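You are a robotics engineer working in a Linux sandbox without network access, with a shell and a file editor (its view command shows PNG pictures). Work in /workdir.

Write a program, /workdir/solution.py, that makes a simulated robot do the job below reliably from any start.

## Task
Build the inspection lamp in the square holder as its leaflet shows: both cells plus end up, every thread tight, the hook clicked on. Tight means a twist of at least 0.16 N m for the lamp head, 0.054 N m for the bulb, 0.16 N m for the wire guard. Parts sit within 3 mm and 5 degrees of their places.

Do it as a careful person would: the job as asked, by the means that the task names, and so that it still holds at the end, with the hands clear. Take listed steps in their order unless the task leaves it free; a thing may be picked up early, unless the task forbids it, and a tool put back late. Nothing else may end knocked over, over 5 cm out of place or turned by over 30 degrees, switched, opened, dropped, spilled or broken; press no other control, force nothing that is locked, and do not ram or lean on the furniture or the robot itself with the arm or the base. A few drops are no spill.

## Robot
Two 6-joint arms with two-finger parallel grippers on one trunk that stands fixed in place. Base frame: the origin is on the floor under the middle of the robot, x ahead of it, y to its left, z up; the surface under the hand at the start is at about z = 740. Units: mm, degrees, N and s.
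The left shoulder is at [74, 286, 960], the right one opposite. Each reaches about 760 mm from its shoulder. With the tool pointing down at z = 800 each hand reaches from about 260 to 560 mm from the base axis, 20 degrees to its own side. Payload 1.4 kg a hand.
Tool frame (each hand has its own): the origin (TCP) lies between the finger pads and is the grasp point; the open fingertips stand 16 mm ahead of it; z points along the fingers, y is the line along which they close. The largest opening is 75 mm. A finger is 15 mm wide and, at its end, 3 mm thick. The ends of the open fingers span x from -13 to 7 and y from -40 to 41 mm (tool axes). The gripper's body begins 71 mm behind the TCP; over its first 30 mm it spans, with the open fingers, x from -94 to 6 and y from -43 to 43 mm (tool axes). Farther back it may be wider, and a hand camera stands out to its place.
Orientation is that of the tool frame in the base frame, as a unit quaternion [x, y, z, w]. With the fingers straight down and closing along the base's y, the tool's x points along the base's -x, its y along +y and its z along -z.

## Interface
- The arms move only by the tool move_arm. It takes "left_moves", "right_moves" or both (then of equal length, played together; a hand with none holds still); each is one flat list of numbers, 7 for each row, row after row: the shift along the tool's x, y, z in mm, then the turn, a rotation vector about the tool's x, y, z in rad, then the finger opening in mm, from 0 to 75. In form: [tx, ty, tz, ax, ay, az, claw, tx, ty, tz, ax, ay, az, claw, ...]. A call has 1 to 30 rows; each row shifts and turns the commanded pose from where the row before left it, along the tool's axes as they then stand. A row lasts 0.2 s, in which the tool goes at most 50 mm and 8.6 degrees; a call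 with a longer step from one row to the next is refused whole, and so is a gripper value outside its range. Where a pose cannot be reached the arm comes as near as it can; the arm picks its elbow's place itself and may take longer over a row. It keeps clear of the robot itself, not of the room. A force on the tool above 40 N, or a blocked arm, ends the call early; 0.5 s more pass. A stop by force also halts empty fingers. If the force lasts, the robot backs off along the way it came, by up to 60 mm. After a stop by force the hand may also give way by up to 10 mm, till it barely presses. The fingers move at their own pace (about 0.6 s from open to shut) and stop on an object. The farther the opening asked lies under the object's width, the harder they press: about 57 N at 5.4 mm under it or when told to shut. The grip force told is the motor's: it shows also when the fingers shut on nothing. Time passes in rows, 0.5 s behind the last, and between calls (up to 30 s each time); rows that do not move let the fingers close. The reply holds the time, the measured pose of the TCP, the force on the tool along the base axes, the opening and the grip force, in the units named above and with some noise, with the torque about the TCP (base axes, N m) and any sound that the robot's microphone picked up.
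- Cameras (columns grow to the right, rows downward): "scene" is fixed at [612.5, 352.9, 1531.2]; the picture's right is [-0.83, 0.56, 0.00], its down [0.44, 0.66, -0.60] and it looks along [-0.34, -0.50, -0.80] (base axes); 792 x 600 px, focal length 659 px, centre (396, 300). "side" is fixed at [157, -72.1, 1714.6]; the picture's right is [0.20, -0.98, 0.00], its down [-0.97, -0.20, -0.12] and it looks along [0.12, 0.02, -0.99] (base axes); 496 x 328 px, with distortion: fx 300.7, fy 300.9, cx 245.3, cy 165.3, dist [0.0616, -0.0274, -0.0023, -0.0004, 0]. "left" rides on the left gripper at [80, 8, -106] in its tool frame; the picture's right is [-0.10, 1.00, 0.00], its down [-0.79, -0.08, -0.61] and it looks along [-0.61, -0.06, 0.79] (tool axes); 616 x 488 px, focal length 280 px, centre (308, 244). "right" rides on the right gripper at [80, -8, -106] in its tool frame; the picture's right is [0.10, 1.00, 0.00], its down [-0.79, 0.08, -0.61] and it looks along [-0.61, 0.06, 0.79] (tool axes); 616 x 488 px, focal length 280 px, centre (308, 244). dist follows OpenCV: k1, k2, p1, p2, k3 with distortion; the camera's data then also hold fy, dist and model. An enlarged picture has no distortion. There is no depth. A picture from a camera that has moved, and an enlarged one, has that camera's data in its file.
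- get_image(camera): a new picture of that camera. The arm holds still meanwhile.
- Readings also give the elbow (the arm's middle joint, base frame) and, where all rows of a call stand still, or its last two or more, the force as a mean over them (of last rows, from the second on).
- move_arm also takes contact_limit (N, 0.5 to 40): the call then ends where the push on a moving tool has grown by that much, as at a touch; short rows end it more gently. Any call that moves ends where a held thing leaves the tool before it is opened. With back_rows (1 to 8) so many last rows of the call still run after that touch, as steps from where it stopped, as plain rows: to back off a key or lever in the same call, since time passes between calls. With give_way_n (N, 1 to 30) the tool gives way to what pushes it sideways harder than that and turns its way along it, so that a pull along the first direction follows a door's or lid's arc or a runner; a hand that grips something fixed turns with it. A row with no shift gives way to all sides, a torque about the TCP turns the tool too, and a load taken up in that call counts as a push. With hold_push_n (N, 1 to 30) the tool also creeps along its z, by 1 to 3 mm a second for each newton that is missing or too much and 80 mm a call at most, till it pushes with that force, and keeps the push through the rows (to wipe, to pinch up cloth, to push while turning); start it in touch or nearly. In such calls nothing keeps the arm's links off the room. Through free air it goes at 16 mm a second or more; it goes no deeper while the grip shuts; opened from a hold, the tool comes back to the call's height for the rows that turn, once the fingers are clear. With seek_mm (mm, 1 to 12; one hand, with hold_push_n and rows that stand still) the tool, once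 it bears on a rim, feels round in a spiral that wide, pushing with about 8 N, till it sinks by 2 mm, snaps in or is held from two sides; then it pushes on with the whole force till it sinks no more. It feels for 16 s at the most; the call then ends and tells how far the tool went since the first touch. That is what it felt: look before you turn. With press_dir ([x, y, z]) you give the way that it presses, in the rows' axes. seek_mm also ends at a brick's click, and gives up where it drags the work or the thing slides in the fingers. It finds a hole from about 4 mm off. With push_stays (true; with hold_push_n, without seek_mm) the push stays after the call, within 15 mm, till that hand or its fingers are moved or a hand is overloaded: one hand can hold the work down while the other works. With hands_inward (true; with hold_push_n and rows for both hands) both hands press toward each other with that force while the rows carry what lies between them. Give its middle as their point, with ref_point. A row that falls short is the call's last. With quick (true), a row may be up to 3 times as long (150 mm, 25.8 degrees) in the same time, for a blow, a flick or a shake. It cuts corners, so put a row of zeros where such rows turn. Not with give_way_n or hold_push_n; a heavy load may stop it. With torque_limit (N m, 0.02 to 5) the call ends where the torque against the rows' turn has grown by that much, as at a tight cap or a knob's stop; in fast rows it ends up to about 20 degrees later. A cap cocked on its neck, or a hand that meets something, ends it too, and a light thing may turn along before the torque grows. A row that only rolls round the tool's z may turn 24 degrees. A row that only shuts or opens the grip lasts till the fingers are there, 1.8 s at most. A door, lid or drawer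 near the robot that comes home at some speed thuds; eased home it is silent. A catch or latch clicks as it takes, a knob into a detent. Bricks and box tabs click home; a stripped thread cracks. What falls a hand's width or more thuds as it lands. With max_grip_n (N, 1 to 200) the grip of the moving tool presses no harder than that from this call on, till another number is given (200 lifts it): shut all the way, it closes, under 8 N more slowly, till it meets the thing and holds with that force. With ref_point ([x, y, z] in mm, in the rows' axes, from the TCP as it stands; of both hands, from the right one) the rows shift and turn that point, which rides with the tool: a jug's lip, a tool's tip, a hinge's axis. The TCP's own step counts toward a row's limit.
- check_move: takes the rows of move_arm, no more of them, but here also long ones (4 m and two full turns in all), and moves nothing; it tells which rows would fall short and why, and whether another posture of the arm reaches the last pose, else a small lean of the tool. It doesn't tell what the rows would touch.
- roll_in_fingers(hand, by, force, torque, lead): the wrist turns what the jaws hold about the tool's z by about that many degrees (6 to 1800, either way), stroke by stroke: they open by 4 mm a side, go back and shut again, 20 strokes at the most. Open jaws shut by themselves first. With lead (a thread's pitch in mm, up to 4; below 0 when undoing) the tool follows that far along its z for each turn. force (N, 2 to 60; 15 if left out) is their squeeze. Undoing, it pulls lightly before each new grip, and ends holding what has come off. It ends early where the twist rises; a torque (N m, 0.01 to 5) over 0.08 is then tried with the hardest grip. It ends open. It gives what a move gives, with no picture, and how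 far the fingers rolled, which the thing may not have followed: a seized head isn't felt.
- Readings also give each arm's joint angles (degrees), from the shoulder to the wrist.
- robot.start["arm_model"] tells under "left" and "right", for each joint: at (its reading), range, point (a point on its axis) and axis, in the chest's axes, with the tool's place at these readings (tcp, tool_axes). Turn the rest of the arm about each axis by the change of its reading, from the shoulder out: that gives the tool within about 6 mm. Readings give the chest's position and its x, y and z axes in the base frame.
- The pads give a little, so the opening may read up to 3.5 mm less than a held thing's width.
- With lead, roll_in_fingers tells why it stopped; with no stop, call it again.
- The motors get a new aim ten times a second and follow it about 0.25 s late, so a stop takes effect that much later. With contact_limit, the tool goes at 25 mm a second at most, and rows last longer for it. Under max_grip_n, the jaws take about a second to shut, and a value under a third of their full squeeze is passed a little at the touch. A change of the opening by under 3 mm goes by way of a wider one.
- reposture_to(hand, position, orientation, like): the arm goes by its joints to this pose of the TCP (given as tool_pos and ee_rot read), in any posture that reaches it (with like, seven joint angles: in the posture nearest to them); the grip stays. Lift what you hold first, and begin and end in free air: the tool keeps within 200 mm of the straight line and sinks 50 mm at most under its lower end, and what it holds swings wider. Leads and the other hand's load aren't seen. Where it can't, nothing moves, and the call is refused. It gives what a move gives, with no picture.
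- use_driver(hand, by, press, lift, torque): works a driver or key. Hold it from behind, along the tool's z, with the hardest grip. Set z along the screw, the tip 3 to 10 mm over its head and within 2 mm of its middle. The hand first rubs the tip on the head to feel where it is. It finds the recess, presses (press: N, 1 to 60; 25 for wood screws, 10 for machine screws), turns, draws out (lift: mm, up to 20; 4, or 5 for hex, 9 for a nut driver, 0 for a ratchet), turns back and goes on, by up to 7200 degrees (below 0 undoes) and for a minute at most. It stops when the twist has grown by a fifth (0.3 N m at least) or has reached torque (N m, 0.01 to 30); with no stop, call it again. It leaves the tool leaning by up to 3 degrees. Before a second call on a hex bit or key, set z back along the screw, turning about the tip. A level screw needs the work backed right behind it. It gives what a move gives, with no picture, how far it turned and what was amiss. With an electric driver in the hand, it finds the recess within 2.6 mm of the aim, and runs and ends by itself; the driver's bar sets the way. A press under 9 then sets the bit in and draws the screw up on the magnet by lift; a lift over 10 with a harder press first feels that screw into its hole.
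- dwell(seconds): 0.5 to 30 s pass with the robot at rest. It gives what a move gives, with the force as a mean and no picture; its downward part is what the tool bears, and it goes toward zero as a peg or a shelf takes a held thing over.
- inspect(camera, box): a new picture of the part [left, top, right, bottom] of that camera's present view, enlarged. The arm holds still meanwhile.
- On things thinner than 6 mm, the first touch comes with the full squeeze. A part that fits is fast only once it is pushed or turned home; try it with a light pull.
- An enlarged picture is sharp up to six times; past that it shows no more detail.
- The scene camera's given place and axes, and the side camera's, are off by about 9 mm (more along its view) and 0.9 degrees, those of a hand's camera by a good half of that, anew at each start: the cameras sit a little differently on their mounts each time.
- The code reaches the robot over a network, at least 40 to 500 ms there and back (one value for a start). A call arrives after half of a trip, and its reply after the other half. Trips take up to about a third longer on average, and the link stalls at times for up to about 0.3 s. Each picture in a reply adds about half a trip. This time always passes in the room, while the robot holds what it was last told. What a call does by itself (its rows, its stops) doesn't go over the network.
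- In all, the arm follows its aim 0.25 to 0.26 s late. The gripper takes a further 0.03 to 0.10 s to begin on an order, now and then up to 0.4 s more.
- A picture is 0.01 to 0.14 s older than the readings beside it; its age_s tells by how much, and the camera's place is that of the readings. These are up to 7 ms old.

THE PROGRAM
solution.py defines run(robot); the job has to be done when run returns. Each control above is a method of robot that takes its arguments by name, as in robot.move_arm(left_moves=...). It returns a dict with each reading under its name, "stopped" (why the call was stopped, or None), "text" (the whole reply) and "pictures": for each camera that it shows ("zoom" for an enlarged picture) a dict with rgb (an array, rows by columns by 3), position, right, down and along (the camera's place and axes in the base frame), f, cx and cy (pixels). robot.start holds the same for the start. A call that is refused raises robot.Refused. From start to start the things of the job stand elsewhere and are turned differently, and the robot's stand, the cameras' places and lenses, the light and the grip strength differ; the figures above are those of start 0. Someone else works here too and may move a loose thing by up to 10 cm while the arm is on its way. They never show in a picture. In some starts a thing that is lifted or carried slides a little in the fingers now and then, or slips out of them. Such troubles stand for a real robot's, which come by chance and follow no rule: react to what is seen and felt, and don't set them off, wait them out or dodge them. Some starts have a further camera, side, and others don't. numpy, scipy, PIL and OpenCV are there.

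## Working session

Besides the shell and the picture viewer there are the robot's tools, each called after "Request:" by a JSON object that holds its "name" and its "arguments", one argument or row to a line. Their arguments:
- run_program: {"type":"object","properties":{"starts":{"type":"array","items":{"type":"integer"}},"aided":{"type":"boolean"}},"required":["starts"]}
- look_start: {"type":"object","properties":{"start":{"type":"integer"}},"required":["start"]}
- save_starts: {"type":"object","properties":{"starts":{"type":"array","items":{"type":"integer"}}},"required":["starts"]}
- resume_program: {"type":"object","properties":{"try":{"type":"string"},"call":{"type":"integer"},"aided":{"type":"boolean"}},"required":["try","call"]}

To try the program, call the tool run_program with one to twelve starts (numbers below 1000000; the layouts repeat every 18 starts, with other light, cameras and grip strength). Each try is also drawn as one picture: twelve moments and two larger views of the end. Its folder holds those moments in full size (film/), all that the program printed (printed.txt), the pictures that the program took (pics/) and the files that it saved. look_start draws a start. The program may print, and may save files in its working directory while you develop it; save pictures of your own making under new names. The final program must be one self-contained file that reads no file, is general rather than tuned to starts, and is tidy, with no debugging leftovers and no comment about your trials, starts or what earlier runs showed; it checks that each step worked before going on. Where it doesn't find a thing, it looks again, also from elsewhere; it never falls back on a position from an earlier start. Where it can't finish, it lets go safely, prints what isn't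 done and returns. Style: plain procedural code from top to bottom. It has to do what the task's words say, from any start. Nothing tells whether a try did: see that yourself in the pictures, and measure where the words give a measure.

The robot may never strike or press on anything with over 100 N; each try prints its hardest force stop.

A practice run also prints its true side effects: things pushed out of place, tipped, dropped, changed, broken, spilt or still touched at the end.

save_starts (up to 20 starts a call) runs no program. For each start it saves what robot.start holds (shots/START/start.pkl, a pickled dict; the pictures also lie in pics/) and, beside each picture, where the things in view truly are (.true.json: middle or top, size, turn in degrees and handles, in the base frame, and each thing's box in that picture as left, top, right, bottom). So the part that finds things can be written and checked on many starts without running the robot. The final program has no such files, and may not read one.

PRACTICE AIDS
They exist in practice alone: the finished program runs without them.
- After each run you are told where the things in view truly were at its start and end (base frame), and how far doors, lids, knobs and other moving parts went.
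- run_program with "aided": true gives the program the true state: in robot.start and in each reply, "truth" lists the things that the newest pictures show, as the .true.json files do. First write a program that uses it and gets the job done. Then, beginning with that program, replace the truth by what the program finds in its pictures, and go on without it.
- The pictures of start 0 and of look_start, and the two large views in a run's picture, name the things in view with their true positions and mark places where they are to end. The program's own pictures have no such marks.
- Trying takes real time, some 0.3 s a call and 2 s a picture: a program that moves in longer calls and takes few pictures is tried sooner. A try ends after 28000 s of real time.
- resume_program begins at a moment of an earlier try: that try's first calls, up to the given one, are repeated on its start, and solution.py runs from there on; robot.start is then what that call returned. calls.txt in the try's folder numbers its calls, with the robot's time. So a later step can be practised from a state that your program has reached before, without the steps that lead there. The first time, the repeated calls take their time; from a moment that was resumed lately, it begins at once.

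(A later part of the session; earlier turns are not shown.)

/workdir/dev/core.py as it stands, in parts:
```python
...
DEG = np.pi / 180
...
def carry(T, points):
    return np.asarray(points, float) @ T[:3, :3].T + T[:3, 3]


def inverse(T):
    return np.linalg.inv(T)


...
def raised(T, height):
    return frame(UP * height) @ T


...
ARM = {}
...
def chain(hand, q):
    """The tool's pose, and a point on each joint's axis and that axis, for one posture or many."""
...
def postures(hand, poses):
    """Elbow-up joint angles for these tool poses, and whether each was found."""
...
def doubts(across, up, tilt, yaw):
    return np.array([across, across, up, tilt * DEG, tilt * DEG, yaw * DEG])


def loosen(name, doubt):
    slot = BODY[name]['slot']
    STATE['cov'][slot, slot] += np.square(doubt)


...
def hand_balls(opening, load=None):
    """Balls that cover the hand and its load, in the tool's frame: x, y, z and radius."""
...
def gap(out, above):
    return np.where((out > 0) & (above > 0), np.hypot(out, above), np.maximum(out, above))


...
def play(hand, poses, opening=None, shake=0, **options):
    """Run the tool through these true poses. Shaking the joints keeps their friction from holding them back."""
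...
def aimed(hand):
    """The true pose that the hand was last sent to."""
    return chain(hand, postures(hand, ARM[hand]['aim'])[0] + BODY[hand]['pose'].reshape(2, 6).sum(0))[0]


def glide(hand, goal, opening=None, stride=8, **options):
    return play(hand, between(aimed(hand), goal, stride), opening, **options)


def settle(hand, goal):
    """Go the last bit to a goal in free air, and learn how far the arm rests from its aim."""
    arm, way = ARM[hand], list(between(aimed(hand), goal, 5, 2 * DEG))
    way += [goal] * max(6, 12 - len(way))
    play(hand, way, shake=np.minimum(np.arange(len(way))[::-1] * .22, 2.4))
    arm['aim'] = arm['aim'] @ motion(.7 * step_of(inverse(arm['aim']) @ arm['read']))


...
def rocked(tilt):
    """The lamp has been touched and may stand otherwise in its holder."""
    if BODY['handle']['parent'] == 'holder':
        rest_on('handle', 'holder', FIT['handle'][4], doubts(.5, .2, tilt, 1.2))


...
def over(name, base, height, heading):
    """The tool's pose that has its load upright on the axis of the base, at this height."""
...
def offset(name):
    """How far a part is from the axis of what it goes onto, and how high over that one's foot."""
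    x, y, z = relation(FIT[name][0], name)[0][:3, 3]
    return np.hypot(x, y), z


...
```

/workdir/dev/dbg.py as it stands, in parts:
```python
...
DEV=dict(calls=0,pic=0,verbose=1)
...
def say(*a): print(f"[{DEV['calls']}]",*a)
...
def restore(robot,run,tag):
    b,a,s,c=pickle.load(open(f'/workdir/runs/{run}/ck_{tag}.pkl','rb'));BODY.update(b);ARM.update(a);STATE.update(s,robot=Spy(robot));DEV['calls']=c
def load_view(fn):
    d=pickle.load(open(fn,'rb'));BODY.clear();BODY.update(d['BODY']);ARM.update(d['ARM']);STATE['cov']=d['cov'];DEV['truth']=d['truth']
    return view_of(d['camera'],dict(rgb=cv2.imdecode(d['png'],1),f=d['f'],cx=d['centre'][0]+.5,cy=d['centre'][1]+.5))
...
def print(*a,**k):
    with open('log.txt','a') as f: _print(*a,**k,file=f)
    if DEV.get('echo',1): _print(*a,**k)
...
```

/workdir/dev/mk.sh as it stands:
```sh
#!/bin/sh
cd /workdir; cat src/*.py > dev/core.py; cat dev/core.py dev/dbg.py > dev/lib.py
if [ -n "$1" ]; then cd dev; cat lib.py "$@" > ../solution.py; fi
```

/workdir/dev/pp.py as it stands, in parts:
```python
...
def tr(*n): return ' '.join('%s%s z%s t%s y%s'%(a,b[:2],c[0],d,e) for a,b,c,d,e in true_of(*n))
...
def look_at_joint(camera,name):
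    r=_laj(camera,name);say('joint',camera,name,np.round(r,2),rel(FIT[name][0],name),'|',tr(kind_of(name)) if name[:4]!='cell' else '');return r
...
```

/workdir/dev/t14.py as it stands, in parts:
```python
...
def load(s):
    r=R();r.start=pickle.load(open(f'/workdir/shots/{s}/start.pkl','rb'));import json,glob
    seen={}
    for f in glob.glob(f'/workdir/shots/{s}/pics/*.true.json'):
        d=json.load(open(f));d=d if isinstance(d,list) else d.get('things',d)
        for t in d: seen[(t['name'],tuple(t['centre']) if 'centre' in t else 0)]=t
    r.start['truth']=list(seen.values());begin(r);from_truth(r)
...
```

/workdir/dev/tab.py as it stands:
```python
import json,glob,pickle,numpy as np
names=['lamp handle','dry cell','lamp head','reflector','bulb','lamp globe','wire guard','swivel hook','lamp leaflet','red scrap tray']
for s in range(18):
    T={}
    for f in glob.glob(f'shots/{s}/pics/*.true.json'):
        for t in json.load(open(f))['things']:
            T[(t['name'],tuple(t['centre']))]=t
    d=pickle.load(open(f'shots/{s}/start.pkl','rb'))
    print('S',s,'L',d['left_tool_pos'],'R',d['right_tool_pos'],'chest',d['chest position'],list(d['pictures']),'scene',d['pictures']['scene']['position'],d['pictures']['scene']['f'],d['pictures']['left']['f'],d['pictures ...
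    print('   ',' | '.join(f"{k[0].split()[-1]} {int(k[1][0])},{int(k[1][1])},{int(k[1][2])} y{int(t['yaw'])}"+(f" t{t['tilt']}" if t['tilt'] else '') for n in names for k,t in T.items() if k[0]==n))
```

```bash
cd /workdir; ls runs/019_start2 runs/019_start2/pics; python3 -c "
import pickle
r=pickle.load(open('runs/019_start2/res.pkl','rb'))
print(len(r))
for x in r: print(x[0][0],*[round(float(v)) if v is not None else None for v in x[1:6]], '|', str(x[7])[:0],end=' ;; ')
"; python3 dev/tab.py | head -40
```

```text
runs/019_start2:
calls.txt
film
film.png
pics
printed.txt
res.pkl
solution.py

runs/019_start2/pics:
000_left.json
000_left.png
000_right.json
000_right.png
000_scene.json
000_scene.png
000_side.json
000_side.png
881_left.json
881_left.png
882_scene.json
882_scene.png
120
l 40 762 -60 -35 268 |  ;; l 40 762 -60 -20 268 |  ;; l 40 762 -60 -5 268 |  ;; l 40 762 -60 10 258 |  ;; l 40 762 -30 -35 230 |  ;; l 40 762 -30 -20 234 |  ;; l 40 762 -30 -5 232 |  ;; l 40 762 -30 10 232 |  ;; l 40 762 0 -35 208 |  ;; l 40 762 0 -20 210 |  ;; l 40 762 0 -5 218 |  ;; l 40 762 0 10 224 |  ;; l 40 762 30 -35 182 |  ;; l 40 762 30 -20 188 |  ;; l 40 762 30 -5 196 |  ;; l 40 762 30 10 256 |  ;; l 40 762 60 -35 156 |  ;; l 40 762 60 -20 164 |  ;; l 40 762 60 -5 170 |  ;; l 40 762 60 10 268 |  ;; l 40 782 -60 -35 268 |  ;; l 40 782 -60 -20 268 |  ;; l 40 782 -60 -5 268 |  ;; l 40 782 -60 10 258 |  ;; l 40 782 -30 -35 230 |  ;; l 40 782 -30 -20 232 |  ;; l 40 782 -30 -5 232 |  ;; l 40 782 -30 10 230 |  ;; l 40 782 0 -35 208 |  ;; l 40 782 0 -20 210 |  ;; l 40 782 0 -5 218 |  ;; l 40 782 0 10 224 |  ;; l 40 782 30 -35 188 |  ;; l 40 782 30 -20 190 |  ;; l 40 782 30 -5 194 |  ;; l 40 782 30 10 208 |  ;; l 40 782 60 -35 168 |  ;; l 40 782 60 -20 170 |  ;; l 40 782 60 -5 172 |  ;;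 l 40 782 60 10 186 |  ;; r 20 762 -60 -35 154 |  ;; r 20 762 -60 -20 166 |  ;; r 20 762 -60 -5 174 |  ;; r 20 762 -60 10 268 |  ;; r 20 762 -30 -35 186 |  ;; r 20 762 -30 -20 192 |  ;; r 20 762 -30 -5 202 |  ;; r 20 762 -30 10 252 |  ;; r 20 762 0 -35 268 |  ;; r 20 762 0 -20 214 |  ;; r 20 762 0 -5 220 |  ;; r 20 762 0 10 228 |  ;; r 20 762 30 -35 234 |  ;; r 20 762 30 -20 238 |  ;; r 20 762 30 -5 238 |  ;; r 20 762 30 10 236 |  ;; r 20 762 60 -35 268 |  ;; r 20 762 60 -20 268 |  ;; r 20 762 60 -5 268 |  ;; r 20 762 60 10 262 |  ;; r 20 782 -60 -35 166 |  ;; r 20 782 -60 -20 172 |  ;; r 20 782 -60 -5 174 |  ;; r 20 782 -60 10 188 |  ;; r 20 782 -30 -35 268 |  ;; r 20 782 -30 -20 192 |  ;; r 20 782 -30 -5 200 |  ;; r 20 782 -30 10 212 |  ;; r 20 782 0 -35 268 |  ;; r 20 782 0 -20 214 |  ;; r 20 782 0 -5 222 |  ;; r 20 782 0 10 226 |  ;; r 20 782 30 -35 268 |  ;; r 20 782 30 -20 238 |  ;; r 20 782 30 -5 238 |  ;; r 20 782 30 10 236 |  ;; r 20 782 60 -35 268 |  ;; r 20 782 60 -20 268 |  ;; r 20 782 60 -5 268 |  ;; r 20 782 60 10 260 |  ;; r -200 762 -60 -35 174 |  ;; r -200 762 -60 -20 180 |  ;; r -200 762 -60 -5 190 |  ;; r -200 762 -60 10 268 |  ;; r -200 762 -30 -35 154 |  ;; r -200 762 -30 -20 162 |  ;; r -200 762 -30 -5 172 |  ;; r -200 762 -30 10 268 |  ;; r -200 762 0 -35 182 |  ;; r -200 762 0 -20 190 |  ;; r -200 762 0 -5 200 |  ;; r -200 762 0 10 254 |  ;; r -200 762 30 -35 210 |  ;; r -200 762 30 -20 212 |  ;; r -200 762 30 -5 218 |  ;; r -200 762 30 10 226 |  ;; r -200 762 60 -35 234 |  ;; r -200 762 60 -20 238 |  ;; r -200 762 60 -5 238 |  ;; r -200 762 60 10 236 |  ;; r -200 782 -60 -35 184 |  ;; r -200 782 -60 -20 184 |  ;; r -200 782 -60 -5 188 |  ;; r -200 782 -60 10 202 |  ;; r -200 782 -30 -35 166 |  ;; r -200 782 -30 -20 168 |  ;; r -200 782 -30 -5 172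 |  ;; r -200 782 -30 10 208 |  ;; r -200 782 0 -35 188 |  ;; r -200 782 0 -20 190 |  ;; r -200 782 0 -5 198 |  ;; r -200 782 0 10 212 |  ;; r -200 782 30 -35 210 |  ;; r -200 782 30 -20 214 |  ;; r -200 782 30 -5 218 |  ;; r -200 782 30 10 224 |  ;; r -200 782 60 -35 236 |  ;; r -200 782 60 -20 238 |  ;; r -200 782 60 -5 236 |  ;; r -200 782 60 10 236 |  ;; S 0 L [268.4, 48.5, 964.9] R [321.3, -225.7, 964.5] chest [-0.1, 0.0, 960.0] ['scene', 'right', 'left', 'side'] scene [ 612.5  352.9 1531.2] 658.6 279.7 (488, 616, 3) False False
    handle 419,104,794 y10 | cell 286,190,765 y165 | cell 242,-40,765 y84 | head 357,-187,758 y163 | reflector 446,-193,748 y178 | bulb 369,-62,770 y43 | globe 230,-199,774 y-81 | guard 445,16,783 y-174 | hook 237,-263,767 y57 | leaflet 659,-32,873 y-91 | tray 265,300,752 y-87
S 1 L [260.4, 467.3, 962.9] R [263.7, -459.0, 984.7] chest [0.0, 0.1, 960.1] ['scene', 'right', 'left', 'side'] scene [  72.2  479.6 1647.1] 824.2 279.7 (488, 616, 3) False False
    handle 615,-159,794 y-99 | cell 467,193,765 y132 | cell 520,156,765 y-168 | head 592,4,758 y-125 | reflector 504,-155,748 y143 | bulb 576,114,765 y-117 | globe 390,130,774 y169 | guard 510,-233,783 y78 | hook 424,-134,767 y23 | tray 365,300,752 y-87
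S 2 L [320.1, 98.4, 964.3] R [293.0, -159.3, 999.7] chest [0.1, 0.1, 960.1] ['scene', 'right', 'left', 'side'] scene [ 100.2 -629.3 1433.6] 824.2 279.7 (488, 616, 3) False False
    handle 512,73,794 y173 | cell 368,212,765 y-126 | cell 198,49,765 y-1 | head 222,-28,758 y168 | reflector 414,61,748 y21 | bulb 376,-179,765 y-60 | globe 298,-37,774 y-79 | guard 460,-126,783 y-45 | hook 355,92,767 y71 | leaflet 671,-59,873 y-93 | tray 265,300,752 y-87
S 3 L [315.6, 234.7, 989.4] R [288.9, -423.1, 963.8] chest [0.0, 0.1, 960.1] ['scene', 'right', 'left', 'side'] scene [  58.7 -462.3 1652.1] 658.4 279.7 (488, 616, 3) False False
    handle 616,17,794 y124 | cell 473,178,765 y125 | cell 337,282,765 y-18 | head 602,229,758 y12 | reflector 624,-58,748 y-37 | bulb 560,115,765 y-147 | globe 343,-129,774 y108 | guard 463,-116,783 y-123 | hook 322,167,767 y-174 | tray 365,400,752 y-87
S 4 L [253.8, 471.3, 964.3] R [269.0, -451.9, 1018.1] chest [0.1, -0.0, 960.0] ['scene', 'right', 'left', 'side'] scene [ 142.7  701.3 1963.6] 824.2 279.7 (488, 616, 3) False False
    handle 505,114,794 y-39 | cell 439,179,765 y102 | cell 342,167,765 y-22 | head 511,205,758 y-2 | reflector 385,33,748 y121 | bulb 580,-119,765 y-171 | globe 577,115,774 y-115 | guard 371,-201,783 y2 | hook 498,-125,767 y55 | tray 415,350,752 y-87
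S 5 L [307.2, 129.3, 964.6] R [291.3, -162.9, 1023.8] chest [-0.1, -0.1, 960.2] ['scene', 'right', 'left', 'side'] scene [  48.3  691.6 1321.9] 805.5 279.7 (488, 616, 3) False False
    handle 553,-60,794 y105 | cell 528,260,765 y-35 | cell 477,81,765 y101 | head 540,11,758 y-91 | reflector 457,212,748 y93 | bulb 297,-28,765 y-23 | globe 364,-57,774 y55 | guard 552,-140,783 y-77 | hook 346,38,767 y-167 | leaflet 722,27,873 y-89 | tray 315,350,752 y-87
S 6 L [290.2, 421.9, 995.9] R [312.9, -240.3, 996.6] chest [-0.1, 0.1, 959.9] ['scene', 'right', 'left', 'side'] scene [ 115.2 -995.1 1608.8] 824.2 279.7 (488, 616, 3) False False
    handle 328,-26,794 y-160 | cell 553,98,765 y-24 | cell 268,108,765 y45 | head 373,77,758 y108 | reflector 382,-193,748 y151 | bulb 534,-188,765 y56 | globe 485,71,774 y-111 | guard 498,-331,783 y72 | hook 343,-315,767 y102 | tray 315,250,752 y-87
S 7 L [313.0, 114.9, 964.7] R [346.6, -187.1, 964.1] chest [-0.0, -0.0, 959.9] ['scene', 'right', 'left', 'side'] scene [ 481.1  789.1 1769.6] 824.2 279.7 (488, 616, 3) False False
    handle 417,110,794 y83 | cell 336,116,765 y164 | cell 206,20,765 y28 | head 542,193,758 y48 | reflector 518,-36,748 y-107 | bulb 374,46,765 y-161 | globe 483,-102,774 y19 | guard 371,-218,783 y-75 | hook 204,-203,767 y37 | leaflet 652,-94,873 y-89 | tray 265,300,752 y-87
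S 8 L [281.6, 179.7, 1001.2] R [265.5, -70.0, 994.5] chest [0.0, -0.1, 960.0] ['scene', 'right', 'left', 'side'] scene [ 451.   802.2 1358.8] 745.8 279.7 (488, 616, 3) False False
    handle 608,22,794 y121 | cell 576,301,765 y142 | cell 392,151,765 y-137 | head 614,115,758 y149 | reflector 388,251,748 y9 | bulb 515,100,770 y75 | globe 551,-67,774 y129 | guard 465,-70,783 y72 | hook 390,-105,767 y133 | tray 415,450,752 y-87
S 9 L [295.3, 157.5, 1012.4] R [304.1, -136.2, 964.7] chest [0.0, 0.1, 959.9] ['scene', 'right', 'left', 'side'] scene [ 723.  -332.4 1532.4] 817.7 279.7 (488, 616, 3) False False
    handle 266,-167,794 y120 | cell 427,319,765 y114 | cell 411,148,765 y-94 | head 362,-63,758 y-63 | reflector 360,187,748 y93 | bulb 333,52,765 y-117 | globe 488,-53,774 y54 | guard 356,-165,783 y-171 | hook 510,27,767 y115 | leaflet 682,122,873 y-102 | tray 315,400,752 y-87
S 10 L [298.4, 150.0, 964.8] R [303.8, -137.2, 964.4] chest [-0.0, 0.0, 960.1] ['scene', 'right', 'left', 'side'] scene [ 618.  -421.3 1594.4] 778.7 279.7 (488, 616, 3) False False
    handle 372,10,794 y3 | cell 521,170,765 y-137 | cell 357,134,765 y157 | head 607,127,758 y136 | reflector 294,-150,748 y-80 | bulb 456,-112,765 y-26 | globe 510,62,774 y15 | guard 532,-189,783 y-6 | hook 394,61,767 y3 | tray 365,350,752 y-87
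S 11 L [291.6, 417.8, 962.8] R [328.3, -218.2, 964.2] chest [-0.0, 0.1, 959.9] ['scene', 'right', 'left', 'side'] scene [ 383.3  633.  1585.6] 824.2 279.7 (488, 616, 3) False False
    handle 344,50,794 y81 | cell 399,116,765 y122 | cell 251,-2,765 y-85 | head 269,-120,758 y99 | reflector 507,-106,748 y-143 | bulb 434,-5,765 y-90 | globe 462,-204,774 y-56 | guard 465,-307,783 y-47 | hook 371,-193,767 y-63 | leaflet 662,-89,873 y-89 | tray 265,250,752 y-87
S 12 L [245.7, 481.0, 989.5] R [313.1, -114.4, 964.3] chest [0.1, 0.1, 959.9] ['scene', 'right', 'left', 'side'] scene [ 733.3 1044.8 1613.2] 824.2 279.7 (488, 616, 3) False False
    handle 429,165,794 y-54 | cell 461,327,765 y108 | cell 364,10,765 y-5 | head 587,245,758 y127 | reflector 605,6,748 y179 | bulb 422,229,765 y-72 | globe 573,-72,774 y41 | guard 532,-169,783 y164 | hook 432,-109,767 y-75 | tray 365,400,752 y-87
S 13 L [309.9, 244.5, 1022.4] R [267.2, -60.6, 964.0] chest [0.1, 0.2, 960.1] ['scene', 'right', 'left', 'side'] scene [ -96.9  951.7 1537.5] 824.2 279.7 (488, 616, 3) False False
    handle 408,-4,794 y-57 | cell 544,126,765 y-53 | cell 404,196,765 y-116 | head 258,15,758 y-97 | reflector 558,60,748 y101 | bulb 312,257,765 y-23 | globe 339,-104,774 y177 | guard 505,-114,783 y-75 | hook 260,-69,767 y115 | tray 315,450,752 y-87
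S 14 L [284.2, 172.3, 988.7] R [286.0, -427.2, 984.1] chest [-0.1, 0.1, 960.2] ['scene', 'right', 'left', 'side'] scene [ 567.  -692.5 1543.4] 824.2 279.7 (488, 616, 3) False False
    handle 535,-5,794 y-160 | cell 389,124,765 y171 | cell 495,136,765 y128 | head 476,73,758 y-83 | reflector 401,-81,748 y-158 | bulb 414,219,765 y-133 | globe 241,-155,774 y168 | guard 529,-115,783 y-152 | hook 327,166,767 y167 | tray 315,400,752 y-87
S 15 L [274.8, 443.3, 997.3] R [361.7, -221.0, 964.2] chest [-0.1, 0.2, 960.1] ['scene', 'right', 'left', 'side'] scene [ 732.1 -491.2 1459. ] 764.8 279.7 (488, 616, 3) False False
    handle 551,5,794 y76 | cell 585,99,765 y-141 | cell 486,78,765 y158 | head 372,173,758 y0 | reflector 380,-173,748 y-45 | bulb 365,-2,765 y-30 | globe 494,-212,774 y38 | guard 583,-214,783 y-162 | hook 535,-115,767 y99 | tray 365,350,752 y-87
S 16 L [300.5, 144.7, 964.2] R [298.8, -147.9, 1013.6] chest [0.1, 0.1, 960.1] ['scene', 'right', 'left', 'side'] scene [ 520.9 -621.7 1375.1] 705.6 279.7 (488, 616, 3) False False
    handle 366,211,794 y1 | cell 509,160,765 y-36 | cell 301,153,765 y-84 | head 585,248,758 y-89 | reflector 325,20,748 y-160 | bulb 323,-134,765 y83 | globe 412,-125,774 y164 | guard 597,-8,783 y-102 | hook 340,-189,767 y71 | tray 365,400,752 y-87
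S 17 L [267.6, 52.5, 992.5] R [347.0, -188.1, 964.2] chest [-0.0, -0.2, 959.8] ['scene', 'right', 'left', 'side'] scene [ 405.6  574.4 1444.2] 760.6 279.7 (488, 616, 3) False False
    handle 484,-212,794 y-14 | cell 531,145,765 y-1 | cell 448,203,765 y-169 | head 334,166,758 y-149 | reflector 471,75,748 y72 | bulb 573,36,765 y72 | globe 516,-147,774 y-92 | guard 553,-66,783 y167 | hook 399,-233,767 y97 | leaflet 736,-98,873 y-90 | tray 365,300,752 y-87
```

View /workdir/runs/019_start2/pics/881_left.png

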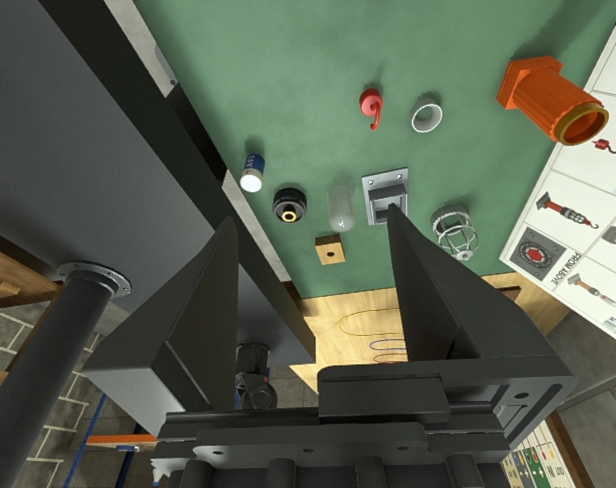

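View /workdir/runs/019_start2/pics/882_scene.png

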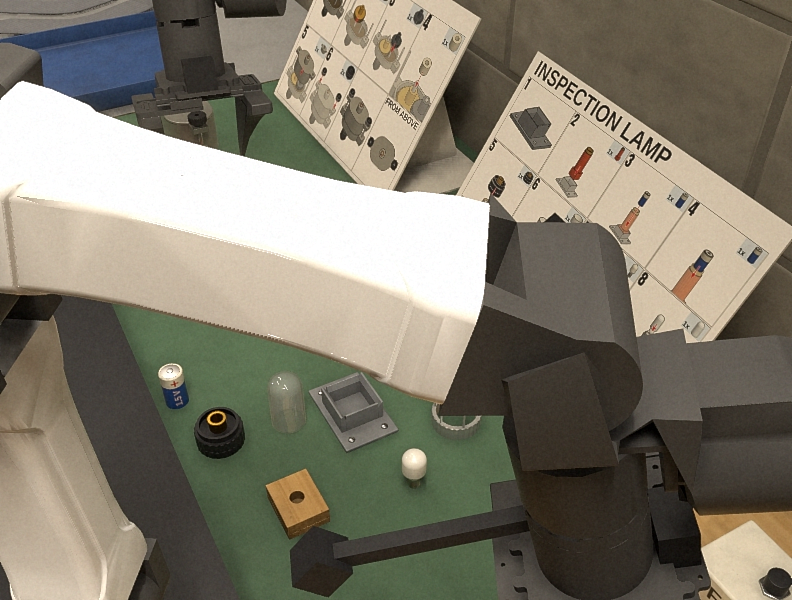

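```bash
cd /workdir; python3 -c "
import pickle,collections
r=pickle.load(open('runs/019_start2/res.pkl','rb'))
import re
c=collections.Counter(re.sub(r'[-0-9.]+','N',x[7])[:230] for x in r)
for k,v in c.most_common(8): print(v,repr(k))
"
```

```text
71 "right hand would fall short: row N (row N: the arm would meet the robot's body; short by N mm and N degrees; no clear posture reaches the last pose from here; it does with the tool turned by [N, N, N] degrees about the base axes)"
35 "left hand would fall short: row N (row N: the arm would meet the robot's body; short by N mm and N degrees; no clear posture reaches the last pose from here; it does with the tool turned by [N, N, N] degrees about the base axes)"
5 "left hand would fall short: row N (row N: the arm would meet the robot's body; short by N mm and N degrees; another posture of the arm reaches the last pose)"
5 'right hand would fall short: row N (row N: joint N at its end (N is at the shoulder); short by N mm and N degrees; no clear posture reaches the last pose from here; it does with the tool turned by [N, N, N] degrees about the base '
3 "right hand would fall short: row N (row N: the arm would meet the robot's body; short by N mm and N degrees; another posture of the arm reaches the last pose)"
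1 "right hand would fall short: row N (row N: the arm would meet the robot's body; short by N mm and N degrees; no clear posture reaches the last pose from here)"
```

```bash
cd /workdir/dev; ./mk.sh; cat > t15.py <<'E'
from t14 import *
load(2)
res=pickle.load(open('/workdir/runs/019_start2/res.pkl','rb'))
B=hand_balls(50)
for h,y,z,sw,t,hi,T,tx in res:
    if hi>=268 or 'body' not in tx or 'row 3' not in tx: continue
    T=T.copy();T[0,3]=hi-1
    q,f=postures(h,T[None]);pts=chain(h,q)[1][0]
    P=carry(T,B[:,:3]);g=gap(P[:,0]-152,P[:,2]-890)-B[:,3];g[-3:]=99;i=g.argmin()
    w=carry(inverse(T),pts[3:])
    _print=sys.stdout.write
    _print(f"{h[0]} y{y} z{z} sw{sw} t{t} x{hi:.0f} free {g[i]:.0f} ball {B[i]} at {P[i].round()} wrist {pts[3].round()} {pts[4].round()} q {(q[0]/DEG).round()}\n")
E
python3 t15.py | awk 'NR%2==0' | cut -c1-200
```

```text
l y40 z762 sw-30 t-35 x230 free 11 ball [ -44.    0. -178.   62.] at [225. -98. 883.] wrist [ 241. -128.  935.] [ 238. -122.  852.] q [ 67.  64.  75.  74. 104. -21.]
l y40 z762 sw-30 t-5 x232 free 24 ball [-75. -39. -62.  14.] at [190. -39. 817.] wrist [232. -23. 998.] [248. -53. 921.] q [ 62.  38. 109.  38.  92. -30.]
l y40 z762 sw0 t-35 x208 free 24 ball [  4.  -26.5  13.    3. ] at [179.  37. 754.] wrist [ 290. -113.  934.] [ 285. -104.  850.] q [61. 65. 71. 79. 90. -1.]
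l y40 z762 sw0 t-5 x218 free 22 ball [ -7. -39. -58.  14.] at [188.  11. 819.] wrist [248. -17. 998.] [265. -45. 920.] q [ 59.  38. 108.  39.  90.  -2.]
l y40 z762 sw30 t-35 x182 free 3 ball [  4.  -26.5  13.    3. ] at [158.  23. 754.] wrist [316. -62. 935.] [312. -56. 852.] q [55. 59. 83. 70. 77. 19.]
l y40 z762 sw30 t-5 x196 free 19 ball [ -7. -39. -58.  14.] at [185.   1. 819.] wrist [248.   4. 998.] [266. -24. 921.] q [ 58.  35. 114.  36.  88.  26.]
l y40 z762 sw60 t-35 x156 free -12 ball [  4.  -26.5  13.    3. ] at [143.  14. 754.] wrist [307.  12. 940.] [310.   9. 856.] q [ 49.  49. 105.  51.  65.  42.]
l y40 z762 sw60 t-5 x170 free 8 ball [  4.  -26.5  13.    3. ] at [163.  14. 749.] wrist [229.  35. 998.] [249.   5. 922.] q [ 57.  30. 124.  30.  86.  56.]
l y40 z782 sw-30 t-35 x230 free 12 ball [ -44.    0. -178.   62.] at [225. -98. 903.] wrist [ 241. -128.  955.] [ 238. -122.  872.] q [ 67.  61.  75.  77. 104. -21.]
l y40 z782 sw-30 t-5 x232 free 24 ball [-75. -39. -62.  14.] at [190. -39. 837.] wrist [ 232.  -23. 1018.] [248. -53. 941.] q [ 62.  35. 108.  41.  92. -30.]
l y40 z782 sw0 t-35 x208 free 24 ball [  4.  -26.5  13.    3. ] at [179.  37. 774.] wrist [ 290. -113.  954.] [ 285. -104.  870.] q [61. 63. 71. 81. 90. -1.]
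l y40 z782 sw0 t-5 x218 free 22 ball [ -7. -39. -58.  14.] at [188.  11. 839.] wrist [ 248.  -17. 1018.] [265. -45. 940.] q [ 59.  35. 107.  42.  90.  -2.]
l y40 z782 sw30 t-35 x188 free 9 ball [  4.  -26.5  13.    3. ] at [164.  23. 774.] wrist [322. -62. 955.] [318. -56. 871.] q [54. 57. 82. 73. 77. 19.]
l y40 z782 sw30 t-5 x194 free 17 ball [ -7. -39. -58.  14.] at [183.   1. 839.] wrist [ 246.    4. 1018.] [264. -24. 941.] q [ 58.  32. 113.  39.  88.  26.]
l y40 z782 sw60 t-35 x168 free 0 ball [  4.  -26.5  13.    3. ] at [155.  14. 774.] wrist [320.  12. 960.] [322.  10. 876.] q [ 48.  47. 103.  56.  66.  41.]
l y40 z782 sw60 t-5 x172 free 10 ball [  4.  -26.5  13.    3. ] at [165.  14. 769.] wrist [ 231.   35. 1018.] [251.   5. 942.] q [ 57.  26. 122.  34.  86.  55.]
r y20 z762 sw-60 t-35 x154 free -16 ball [ 4.  26.5 13.   3. ] at [139.  45. 754.] wrist [300.  60. 940.] [304.  65. 857.] q [56. 57. 87. 60. 64. 44.]
r y20 z762 sw-60 t-5 x174 free 10 ball [ 4.  26.5 13.   3. ] at [165.  46. 749.] wrist [233.  30. 998.] [249.  61. 922.] q [ 62.  39. 107.  37.  86.  56.]
r y20 z762 sw-30 t-20 x192 free 14 ball [ 4.  26.5 13.   3. ] at [169.  36. 751.] wrist [281.  99. 973.] [288. 111. 891.] q [61. 57. 79. 63. 82. 23.]
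r y20 z762 sw-30 t10 x252 free 59 ball [ -7.  39. -58.  14.] at [225.  50. 820.] wrist [ 256.   18. 1006.] [283.  62. 940.] q [ 58.  38. 106.  27.  94.  22.]
r y20 z762 sw0 t-5 x220 free 22 ball [ -7.  39. -58.  14.] at [188.  47. 819.] wrist [245.  79. 998.] [260. 109. 920.] q [64. 47. 91. 47. 90. -2.]
r y20 z762 sw30 t-20 x238 free 16 ball [ -44.    0. -178.   62.] at [226. 122. 914.] wrist [234. 139. 974.] [240. 153. 891.] q [ 68.  60.  72.  66.  99. -27.]
r y20 z762 sw30 t10 x236 free 23 ball [-75.  39. -62.  14.] at [189.  78. 836.] wrist [ 228.   25. 1007.] [251.  69. 939.] q [ 63.  36. 109.  27.  84. -33.]
r y20 z782 sw-60 t-35 x166 free -4 ball [ 4.  26.5 13.   3. ] at [151.  45. 774.] wrist [313.  60. 960.] [316.  64. 876.] q [55. 55. 85. 65. 65. 43.]
r y20 z782 sw-60 t-5 x174 free 10 ball [ 4.  26.5 13.   3. ] at [165.  46. 769.] wrist [ 233.   30. 1018.] [249.  61. 942.] q [ 62.  36. 106.  41.  86.  56.]
r y20 z782 sw-30 t-20 x192 free 14 ball [ 4.  26.5 13.   3. ] at [169.  36. 771.] wrist [281.  99. 993.] [288. 111. 911.] q [61. 54. 78. 66. 82. 23.]
r y20 z782 sw-30 t10 x212 free 19 ball [ -7.  39. -58.  14.] at [185.  50. 840.] wrist [ 217.   18. 1026.] [240.  64. 960.] q [ 64.  32. 111.  28.  95.  27.]
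r y20 z782 sw0 t-5 x222 free 24 ball [ -7.  39. -58.  14.] at [190.  47. 839.] wrist [ 247.   79. 1018.] [262. 109. 940.] q [64. 45. 90. 50. 90. -3.]
r y20 z782 sw30 t-20 x238 free 22 ball [-75.  39. -62.  14.] at [188. 107. 815.] wrist [234. 139. 994.] [240. 153. 911.] q [ 68.  58.  71.  69.  99. -27.]
r y20 z782 sw30 t10 x236 free 23 ball [-75.  39. -62.  14.] at [189.  78. 856.] wrist [ 228.   25. 1027.] [251.  69. 959.] q [ 63.  33. 108.  30.  84. -33.]
r y-200 z762 sw-60 t-35 x174 free -3 ball [  4.  -26.5  13.    3. ] at [ 152. -220.  754.] wrist [ 329. -247.  937.] [ 326. -248.  853.] q [ 11.  37. 135.  38.  71.  30.]
r y-200 z762 sw-60 t-5 x190 free 18 ball [ -7. -39. -58.  14.] at [ 184. -240.  819.] wrist [ 246. -222.  998.] [ 278. -209.  921.] q [ 23.  13. 152.  19.  86.  47.]
r y-200 z762 sw-30 t-20 x162 free -5 ball [ 4.  26.5 13.   3. ] at [ 150. -174.  751.] wrist [ 279. -179.  973.] [ 292. -172.  891.] q [ 29.  26. 141.  32.  82.  22.]
r y-200 z762 sw0 t-35 x182 free 2 ball [ 4.  26.5 13.   3. ] at [ 157. -185.  754.] wrist [321. -98. 934.] [ 314. -104.  850.] q [ 38.  44. 120.  52.  89.   2.]
r y-200 z762 sw0 t-5 x200 free 20 ball [ -7.  39. -58.  14.] at [ 186. -161.  819.] wrist [ 252. -162.  998.] [ 278. -143.  920.] q [ 36.  18. 144.  23.  90.   0.]
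r y-200 z762 sw30 t-35 x210 free 24 ball [ -7.  39. -58.  14.] at [ 190. -148.  805.] wrist [291. -50. 935.] [286. -56. 851.] q [ 47.  45. 117.  52. 100. -15.]
r y-200 z762 sw30 t-5 x218 free 20 ball [ -7.  39. -58.  14.] at [ 186. -173.  819.] wrist [ 246. -143.  998.] [ 271. -122.  921.] q [ 40.  19. 142.  24.  92. -25.]
r y-200 z762 sw60 t-35 x234 free 6 ball [ -44.    0. -178.   62.] at [220. -63. 883.] wrist [240. -41. 938.] [240. -41. 854.] q [ 55.  41. 124.  43. 112. -35.]
r y-200 z762 sw60 t-5 x238 free 24 ball [-75.  39. -62.  14.] at [ 190. -124.  817.] wrist [ 234. -139.  998.] [ 260. -115.  922.] q [ 43.  18. 143.  22.  94. -53.]
r y-200 z782 sw-60 t-35 x184 free 7 ball [  4.  -26.5  13.    3. ] at [ 162. -220.  774.] wrist [ 339. -248.  957.] [ 336. -248.  873.] q [ 11.  33. 132.  44.  71.  30.]
r y-200 z782 sw-60 t-5 x188 free 16 ball [ -7. -39. -58.  14.] at [ 182. -240.  839.] wrist [ 244. -222. 1018.] [ 276. -209.  942.] q [ 23.   7. 151.  25.  86.  47.]
r y-200 z782 sw-30 t-35 x166 free -3 ball [ 4.  26.5 13.   3. ] at [ 152. -175.  774.] wrist [ 332. -170.  955.] [ 326. -173.  871.] q [ 26.  36. 128.  50.  79.  17.]
r y-200 z782 sw-30 t-5 x172 free 8 ball [ 4.  26.5 13.   3. ] at [ 163. -174.  769.] wrist [ 234. -191. 1018.] [ 262. -173.  941.] q [ 32.   8. 150.  27.  88.  26.]
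r y-200 z782 sw0 t-35 x188 free 8 ball [ 4.  26.5 13.   3. ] at [ 163. -185.  774.] wrist [328. -98. 954.] [ 320. -104.  870.] q [ 37.  40. 119.  56.  89.   1.]
r y-200 z782 sw0 t-5 x198 free 18 ball [ -7.  39. -58.  14.] at [ 184. -161.  839.] wrist [ 250. -162. 1018.] [ 276. -143.  940.] q [ 36.  13. 143.  29.  90.   0.]
r y-200 z782 sw30 t-35 x210 free 24 ball [ -7.  39. -58.  14.] at [ 190. -148.  825.] wrist [291. -50. 955.] [286. -56. 871.] q [ 47.  41. 117.  56. 100. -15.]
r y-200 z782 sw30 t-5 x218 free 20 ball [ -7.  39. -58.  14.] at [ 186. -173.  839.] wrist [ 246. -143. 1018.] [ 271. -122.  941.] q [ 40.  15. 141.  29.  92. -25.]
r y-200 z782 sw60 t-35 x236 free 9 ball [ -44.    0. -178.   62.] at [222. -63. 903.] wrist [242. -41. 958.] [242. -41. 874.] q [ 55.  37. 124.  47. 112. -35.]
r y-200 z782 sw60 t-5 x236 free 22 ball [-75.  39. -62.  14.] at [ 188. -124.  837.] wrist [ 232. -139. 1018.] [ 258. -115.  942.] q [ 43.  13. 143.  27.  94. -52.]
```

```bash
cd /workdir; grep -l "seek_mm" runs/*/solution.py dev/*.py | head -20; ls runs | sed 's/_start.*//' | sort | uniq -c | tr '\n' ' '; grep -c "" runs/017_start1/log.txt; grep -A32 "===== globe" runs/017_start1/log.txt | grep -v "see " | cut -c1-170 | head -30
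```

```text
      1 002       1 003       3 004       2 005       3 006       1 007       2 008       1 009       1 010       1 011       1 012       1 013       1 014       1 015       6 016       8 017      12 018       1 019 590
[307] ===== globe right [ 25.    52.59  30.51  60.51 -59.49] t 707.8 [389.42 130.76 736.93]
[317] gripped 37.5 12.6
[321] joint right globe [0.75 0.78 0.77] at [ 3.95 -1.39 91.32] tilt [-0.1 -0.6] sd [0.15 0.2  0.32] | globe[463.0, -56.0] z935.0 t0 y147.0
[323] joint right globe [0.71 0.8  0.93] at [-0.41  1.09 76.35] tilt [-0.  -0.2] sd [0.12 0.16 0.25] | globe[466.0, -60.0] z920.0 t0 y147.0
[325] joint right globe [0.73 0.76 0.99] at [-1.39 -0.25 43.87] tilt [0.1 0.1] sd [0.1  0.14 0.18] | globe[468.0, -59.0] z887.0 t1 y147.0
[326] jiggle to 27.700000000000003 at [-2.84 -3.08 37.74] tilt [1.  1.1] sd [1.1  1 [-2.1 -0.3  0.9]
[327] joint right globe [0.73 0.75 0.92] at [-1.47 -1.82 39.09] tilt [ 0.1 -0.1] sd [0.12 0.16 0.18] | globe[468.0, -58.0] z883.0 t0 y147.0
[330] joint right globe [0.74 0.75 0.94] at [ 1.13  0.96 41.2 ] tilt [-0.2 -0.4] sd [0.11 0.15 0.18] | globe[465.0, -60.0] z885.0 t0 y148.0
[331] jiggle to 27.700000000000003 at [-2.72 -3.36 38.09] tilt [0.9 1. ] sd [1.08 1 [ 0.2 -0.3  2.3]
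[332] joint right globe [0.72 0.74 0.95] at [-2.09 -1.89 38.91] tilt [-0.2 -0.4] sd [0.12 0.17 0.18] | globe[469.0, -58.0] z883.0 t0 y148.0
```

```bash
cd /workdir; grep CHECKPOINT runs/017_start1/log.txt runs/017_start5/log.txt | cut -c1-80| tr '\n' ';'; sed -n '300,330p' runs/017_start1/calls.txt | cut -c1-110; cat dev/q5.py | head -30
```

```text
runs/017_start1/log.txt:[15] CHECKPOINT survey;runs/017_start1/log.txt:[42] CHECKPOINT handle;runs/017_start1/log.txt:[65] CHECKPOINT cell1;runs/017_start1/log.txt:[85] CHECKPOINT cell2;runs/017_start1/log.txt:[192] CHECKPOINT head;runs/017_start1/log.txt:[213] CHECKPOINT reflector;runs/017_start1/log.txt:[307] CHECKPOINT bulb;runs/017_start1/log.txt:[362] CHECKPOINT globe;runs/017_start1/log.txt:[476] CHECKPOINT guard;runs/017_start1/log.txt:[507] CHECKPOINT hook;runs/017_start5/log.txt:[15] CHECKPOINT survey;runs/017_start5/log.txt:[39] CHECKPOINT handle;runs/017_start5/log.txt:[60] CHECKPOINT cell1;runs/017_start5/log.txt:[82] CHECKPOINT cell2;runs/017_start5/log.txt:[178] CHECKPOINT head;runs/017_start5/log.txt:[203] CHECKPOINT reflector;runs/017_start5/log.txt:[301] CHECKPOINT bulb;runs/017_start5/log.txt:[356] CHECKPOINT globe;runs/017_start5/log.txt:[527] CHECKPOINT guard;runs/017_start5/log.txt:[559] CHECKPOINT hook;300 700.8 s move_arm
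301 702.3 s move_arm
302 703.4 s move_arm
303 704.9 s move_arm
304 705.1 s inspect
305 707.8 s move_arm
306 708.0 s inspect
307 708.6 s inspect
308 713.7 s move_arm
309 714.0 s inspect
310 718.3 s move_arm
311 718.5 s inspect
312 721.8 s move_arm
313 722.0 s inspect
314 725.3 s move_arm
315 725.5 s inspect
316 728.8 s move_arm
317 731.6 s move_arm
318 733.1 s move_arm
319 733.4 s inspect
320 738.6 s move_arm
321 738.8 s inspect
322 742.4 s move_arm
323 742.7 s inspect
324 746.5 s move_arm
325 746.6 s inspect
326 753.4 s move_arm
327 753.6 s inspect
328 755.7 s move_arm
329 758.9 s move_arm
330 759.2 s inspect
def report(hand,r,k,name):
    say('STROKE',k,'Mz',r[hand+'_torque'][2],'lag %.2f'%((step_of(inverse(ARM[hand]['read'])@ARM[hand]['aim'])[3:]@ARM[hand]['read'][:3,:3].T/DEG)[2]),'F',r[hand+'_contact_force'],'w',ARM[hand]['opening'],r[hand+'_gripper_force'])
def screw(name,plan):
    hand=plan['hand'];base=FIT[name][0];DEV['sg']=0
    P=frame(place_of(name));A=aimed(hand);a=plan['swing'][1]-heading_of(A)
    grip(hand,0,SQUEEZE[name])
    play(hand,[P@frame(axes=spin(x))@inverse(P)@A for x in np.linspace(0,a,2+int(abs(a)/(7*DEG)))[1:]])
    let_go(hand,name,offset(name)[1]);last=None;still=0;squeeze=SQUEEZE[name];ladder=[]
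    for k in range(40):
        rocked(.15);rest_on(name,base,offset(name)[1]-(.5 if not still else 0),doubts(.1,.7,.15,yaw_doubt(name,30)))
        look(hand,[name,'handle','holder'] if name=='head' else [name,'head','handle'],np.r_[bounds(name),bounds('handle',20 if name=='head' else 80)])
        t=true_of(name);y=t[0][4] if t else None;say('   after',rel(base,name),tr(name))
        if last is not None and y is not None and abs((y-last+180)%360-180)<20: still+=1
        last=y
        if still>=2:
            if not ladder and still==2: ladder=list(DEV['ladder'][name])
            if not ladder: break
            squeeze=ladder.pop(0);still+=1
        r=stroke(hand,name,plan,squeeze);report(hand,r,(k,squeeze),name);grip(hand,opening_for(name))
    DEV['sg']=1
def run(robot):
    setup(robot)
    k=int(abs(robot.start['left_tool_pos'][0])*10)%2;say('variant',k)
    DEV['ladder']=[dict(head=(14,),bulb=(6,),guard=(14,22,35,60)),dict(head=(14,22,35,60),bulb=(6,9,14,22),guard=(14,))][k]
    for name in ORDER:
        base,clear,mouth,inside,seat=FIT[name]
        plan=plan_transfer(name,carry(pose_of(base),UP*seat if name[:4]!='cell' else UP*inside),clear+18-(seat if name[:4]!='cell' else inside),lamp(),0 if name=='handle' else None,name in SQUEEZE)
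        say('=====',name,plan['hand'],np.array([plan['tilt'],plan['pick'],plan['put'],*plan['swing']])/DEG,'t',DEV['t'])
        hand=plan['hand'];pick(name,plan)
        try: insert(name,plan)
```

```bash
cd /workdir/dev; cat > q9.py <<'E'
import traceback
def resume(robot,run,tag,n):
    restore(robot,run,tag);load_view(f'/workdir/runs/{run}/s{n:04d}.pkl');DEV['calls']=n;DEV['verbose']=0
def down(hand): return (-ARM[hand]['aim'][2,:3]).round(4).tolist()
def seek(hand,push,wide):
    t=DEV.get('t',0)
    r=play(hand,[aimed(hand)]*2,hold_push_n=push,seek_mm=wide,press_dir=down(hand));ARM[hand]['aim']=ARM[hand]['read'];say('seek took',round(DEV['t']-t,1))
def align(hand,name,h,heading,T=np.eye(4),n=3):
    for _ in range(n):
        settle(hand,over(name,'head',h,heading));loosen(name,doubts(.1,.1,.1,0));look_at_joint(hand,name)
        if offset(name)[0]<1.5: break
def run(robot):
  try:
    resume(robot,'017_start1','bulb',325);hand='right';name='globe';heading=30.5*DEG
    look_at_joint(hand,name)
    for k,(push,wide) in enumerate([(3,3),(3,3),(6,3),(6,4),(1,3),(1,3)]):
        say('---- seek',push,wide)
        align(hand,name,41,heading)
        for j in range(3):
            try: seek(hand,push,wide)
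            except Trouble as e: say('T',e)
            rocked(.8);loosen(name,doubts(.7,.7,1.5,0));look_at_joint(hand,name);say('   ',tr('handle','head'))
            if offset(name)[1]<24: break
        glide(hand,raised(aimed(hand),46-offset(name)[1]),stride=3);rocked(.3);loosen(name,doubts(.7,.7,1.5,0));look_at_joint(hand,name)
  except Exception: say(traceback.format_exc()[-600:])
E
./mk.sh pp.py q9.py
```

```text
(no output)
```

Request:
{"name": "resume_program", "arguments": {
  "try": "017_start1",
  "call": 325,
  "aided": true
}}

```text
start 1: the program ran to its end; ended at 1066 s after 73 calls; force stops 0; side effects: il globe is still touched; picture: runs/020_start1/film.png
truly, at the start (base frame, mm): lamp handle middle [615.0, -159.0, 794.0], turned -99.0 degrees; dry cell middle [467.0, 193.0, 765.0], turned 132.0 degrees; dry cell middle [520.0, 156.0, 765.0], turned -168.0 degrees; reflector middle [504.0, -155.0, 748.0], turned 143.0 degrees; lamp globe middle [390.0, 130.0, 774.0], turned 169.0 degrees; lamp head middle [592.0, 4.0, 758.0], turned -125.0 degrees; bulb middle [576.0, 114.0, 765.0], turned -117.0 degrees; wire guard middle [510.0, -233.0, 783.0], turned 78.0 degrees; swivel hook middle [424.0, -134.0, 767.0], turned 23.0 degrees; black thumb nut middle [465.0, 419.0, 876.0], turned -90.0 degrees; gearbox cover middle [465.0, 480.0, 858.0], turned -90.0 degrees; yellow patch lead middle [395.0, -507.0, 743.0]; red scrap tray middle [365.0, 300.0, 752.0], turned -87.0 degrees; yellow banana plug middle [541.0, -429.0, 747.0], turned 90.0 degrees; stripped gear middle [515.0, 315.0, 754.0], turned -90.0 degrees; yellow banana plug middle [541.0, -585.0, 747.0], turned 90.0 degrees
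truly, at the end (base frame, mm): lamp handle middle [462.0, -61.0, 801.0], turned -90.0 degrees; dry cell middle [463.0, -61.0, 779.0], turned 106.0 degrees; dry cell middle [459.0, -61.0, 829.0], turned 165.0 degrees; reflector middle [455.0, -62.0, 876.0], turned 130.0 degrees; lamp globe middle [453.0, -64.0, 908.0], turned 156.0 degrees; lamp head middle [457.0, -62.0, 864.0], turned -141.0 degrees; bulb middle [454.0, -63.0, 895.0], turned -115.0 degrees; wire guard middle [510.0, -233.0, 783.0], turned 78.0 degrees; swivel hook middle [424.0, -134.0, 767.0], turned 23.0 degrees; black thumb nut middle [465.0, 419.0, 876.0], turned -90.0 degrees; gearbox cover middle [465.0, 480.0, 858.0], turned -90.0 degrees; red scrap tray middle [365.0, 300.0, 752.0], turned -87.0 degrees; lamp leaflet middle [776.0, -57.0, 873.0], turned -89.0 degrees; stripped gear middle [515.0, 315.0, 754.0], turned -90.0 degrees; yellow banana plug middle [541.0, -429.0, 747.0], turned 90.0 degrees
```

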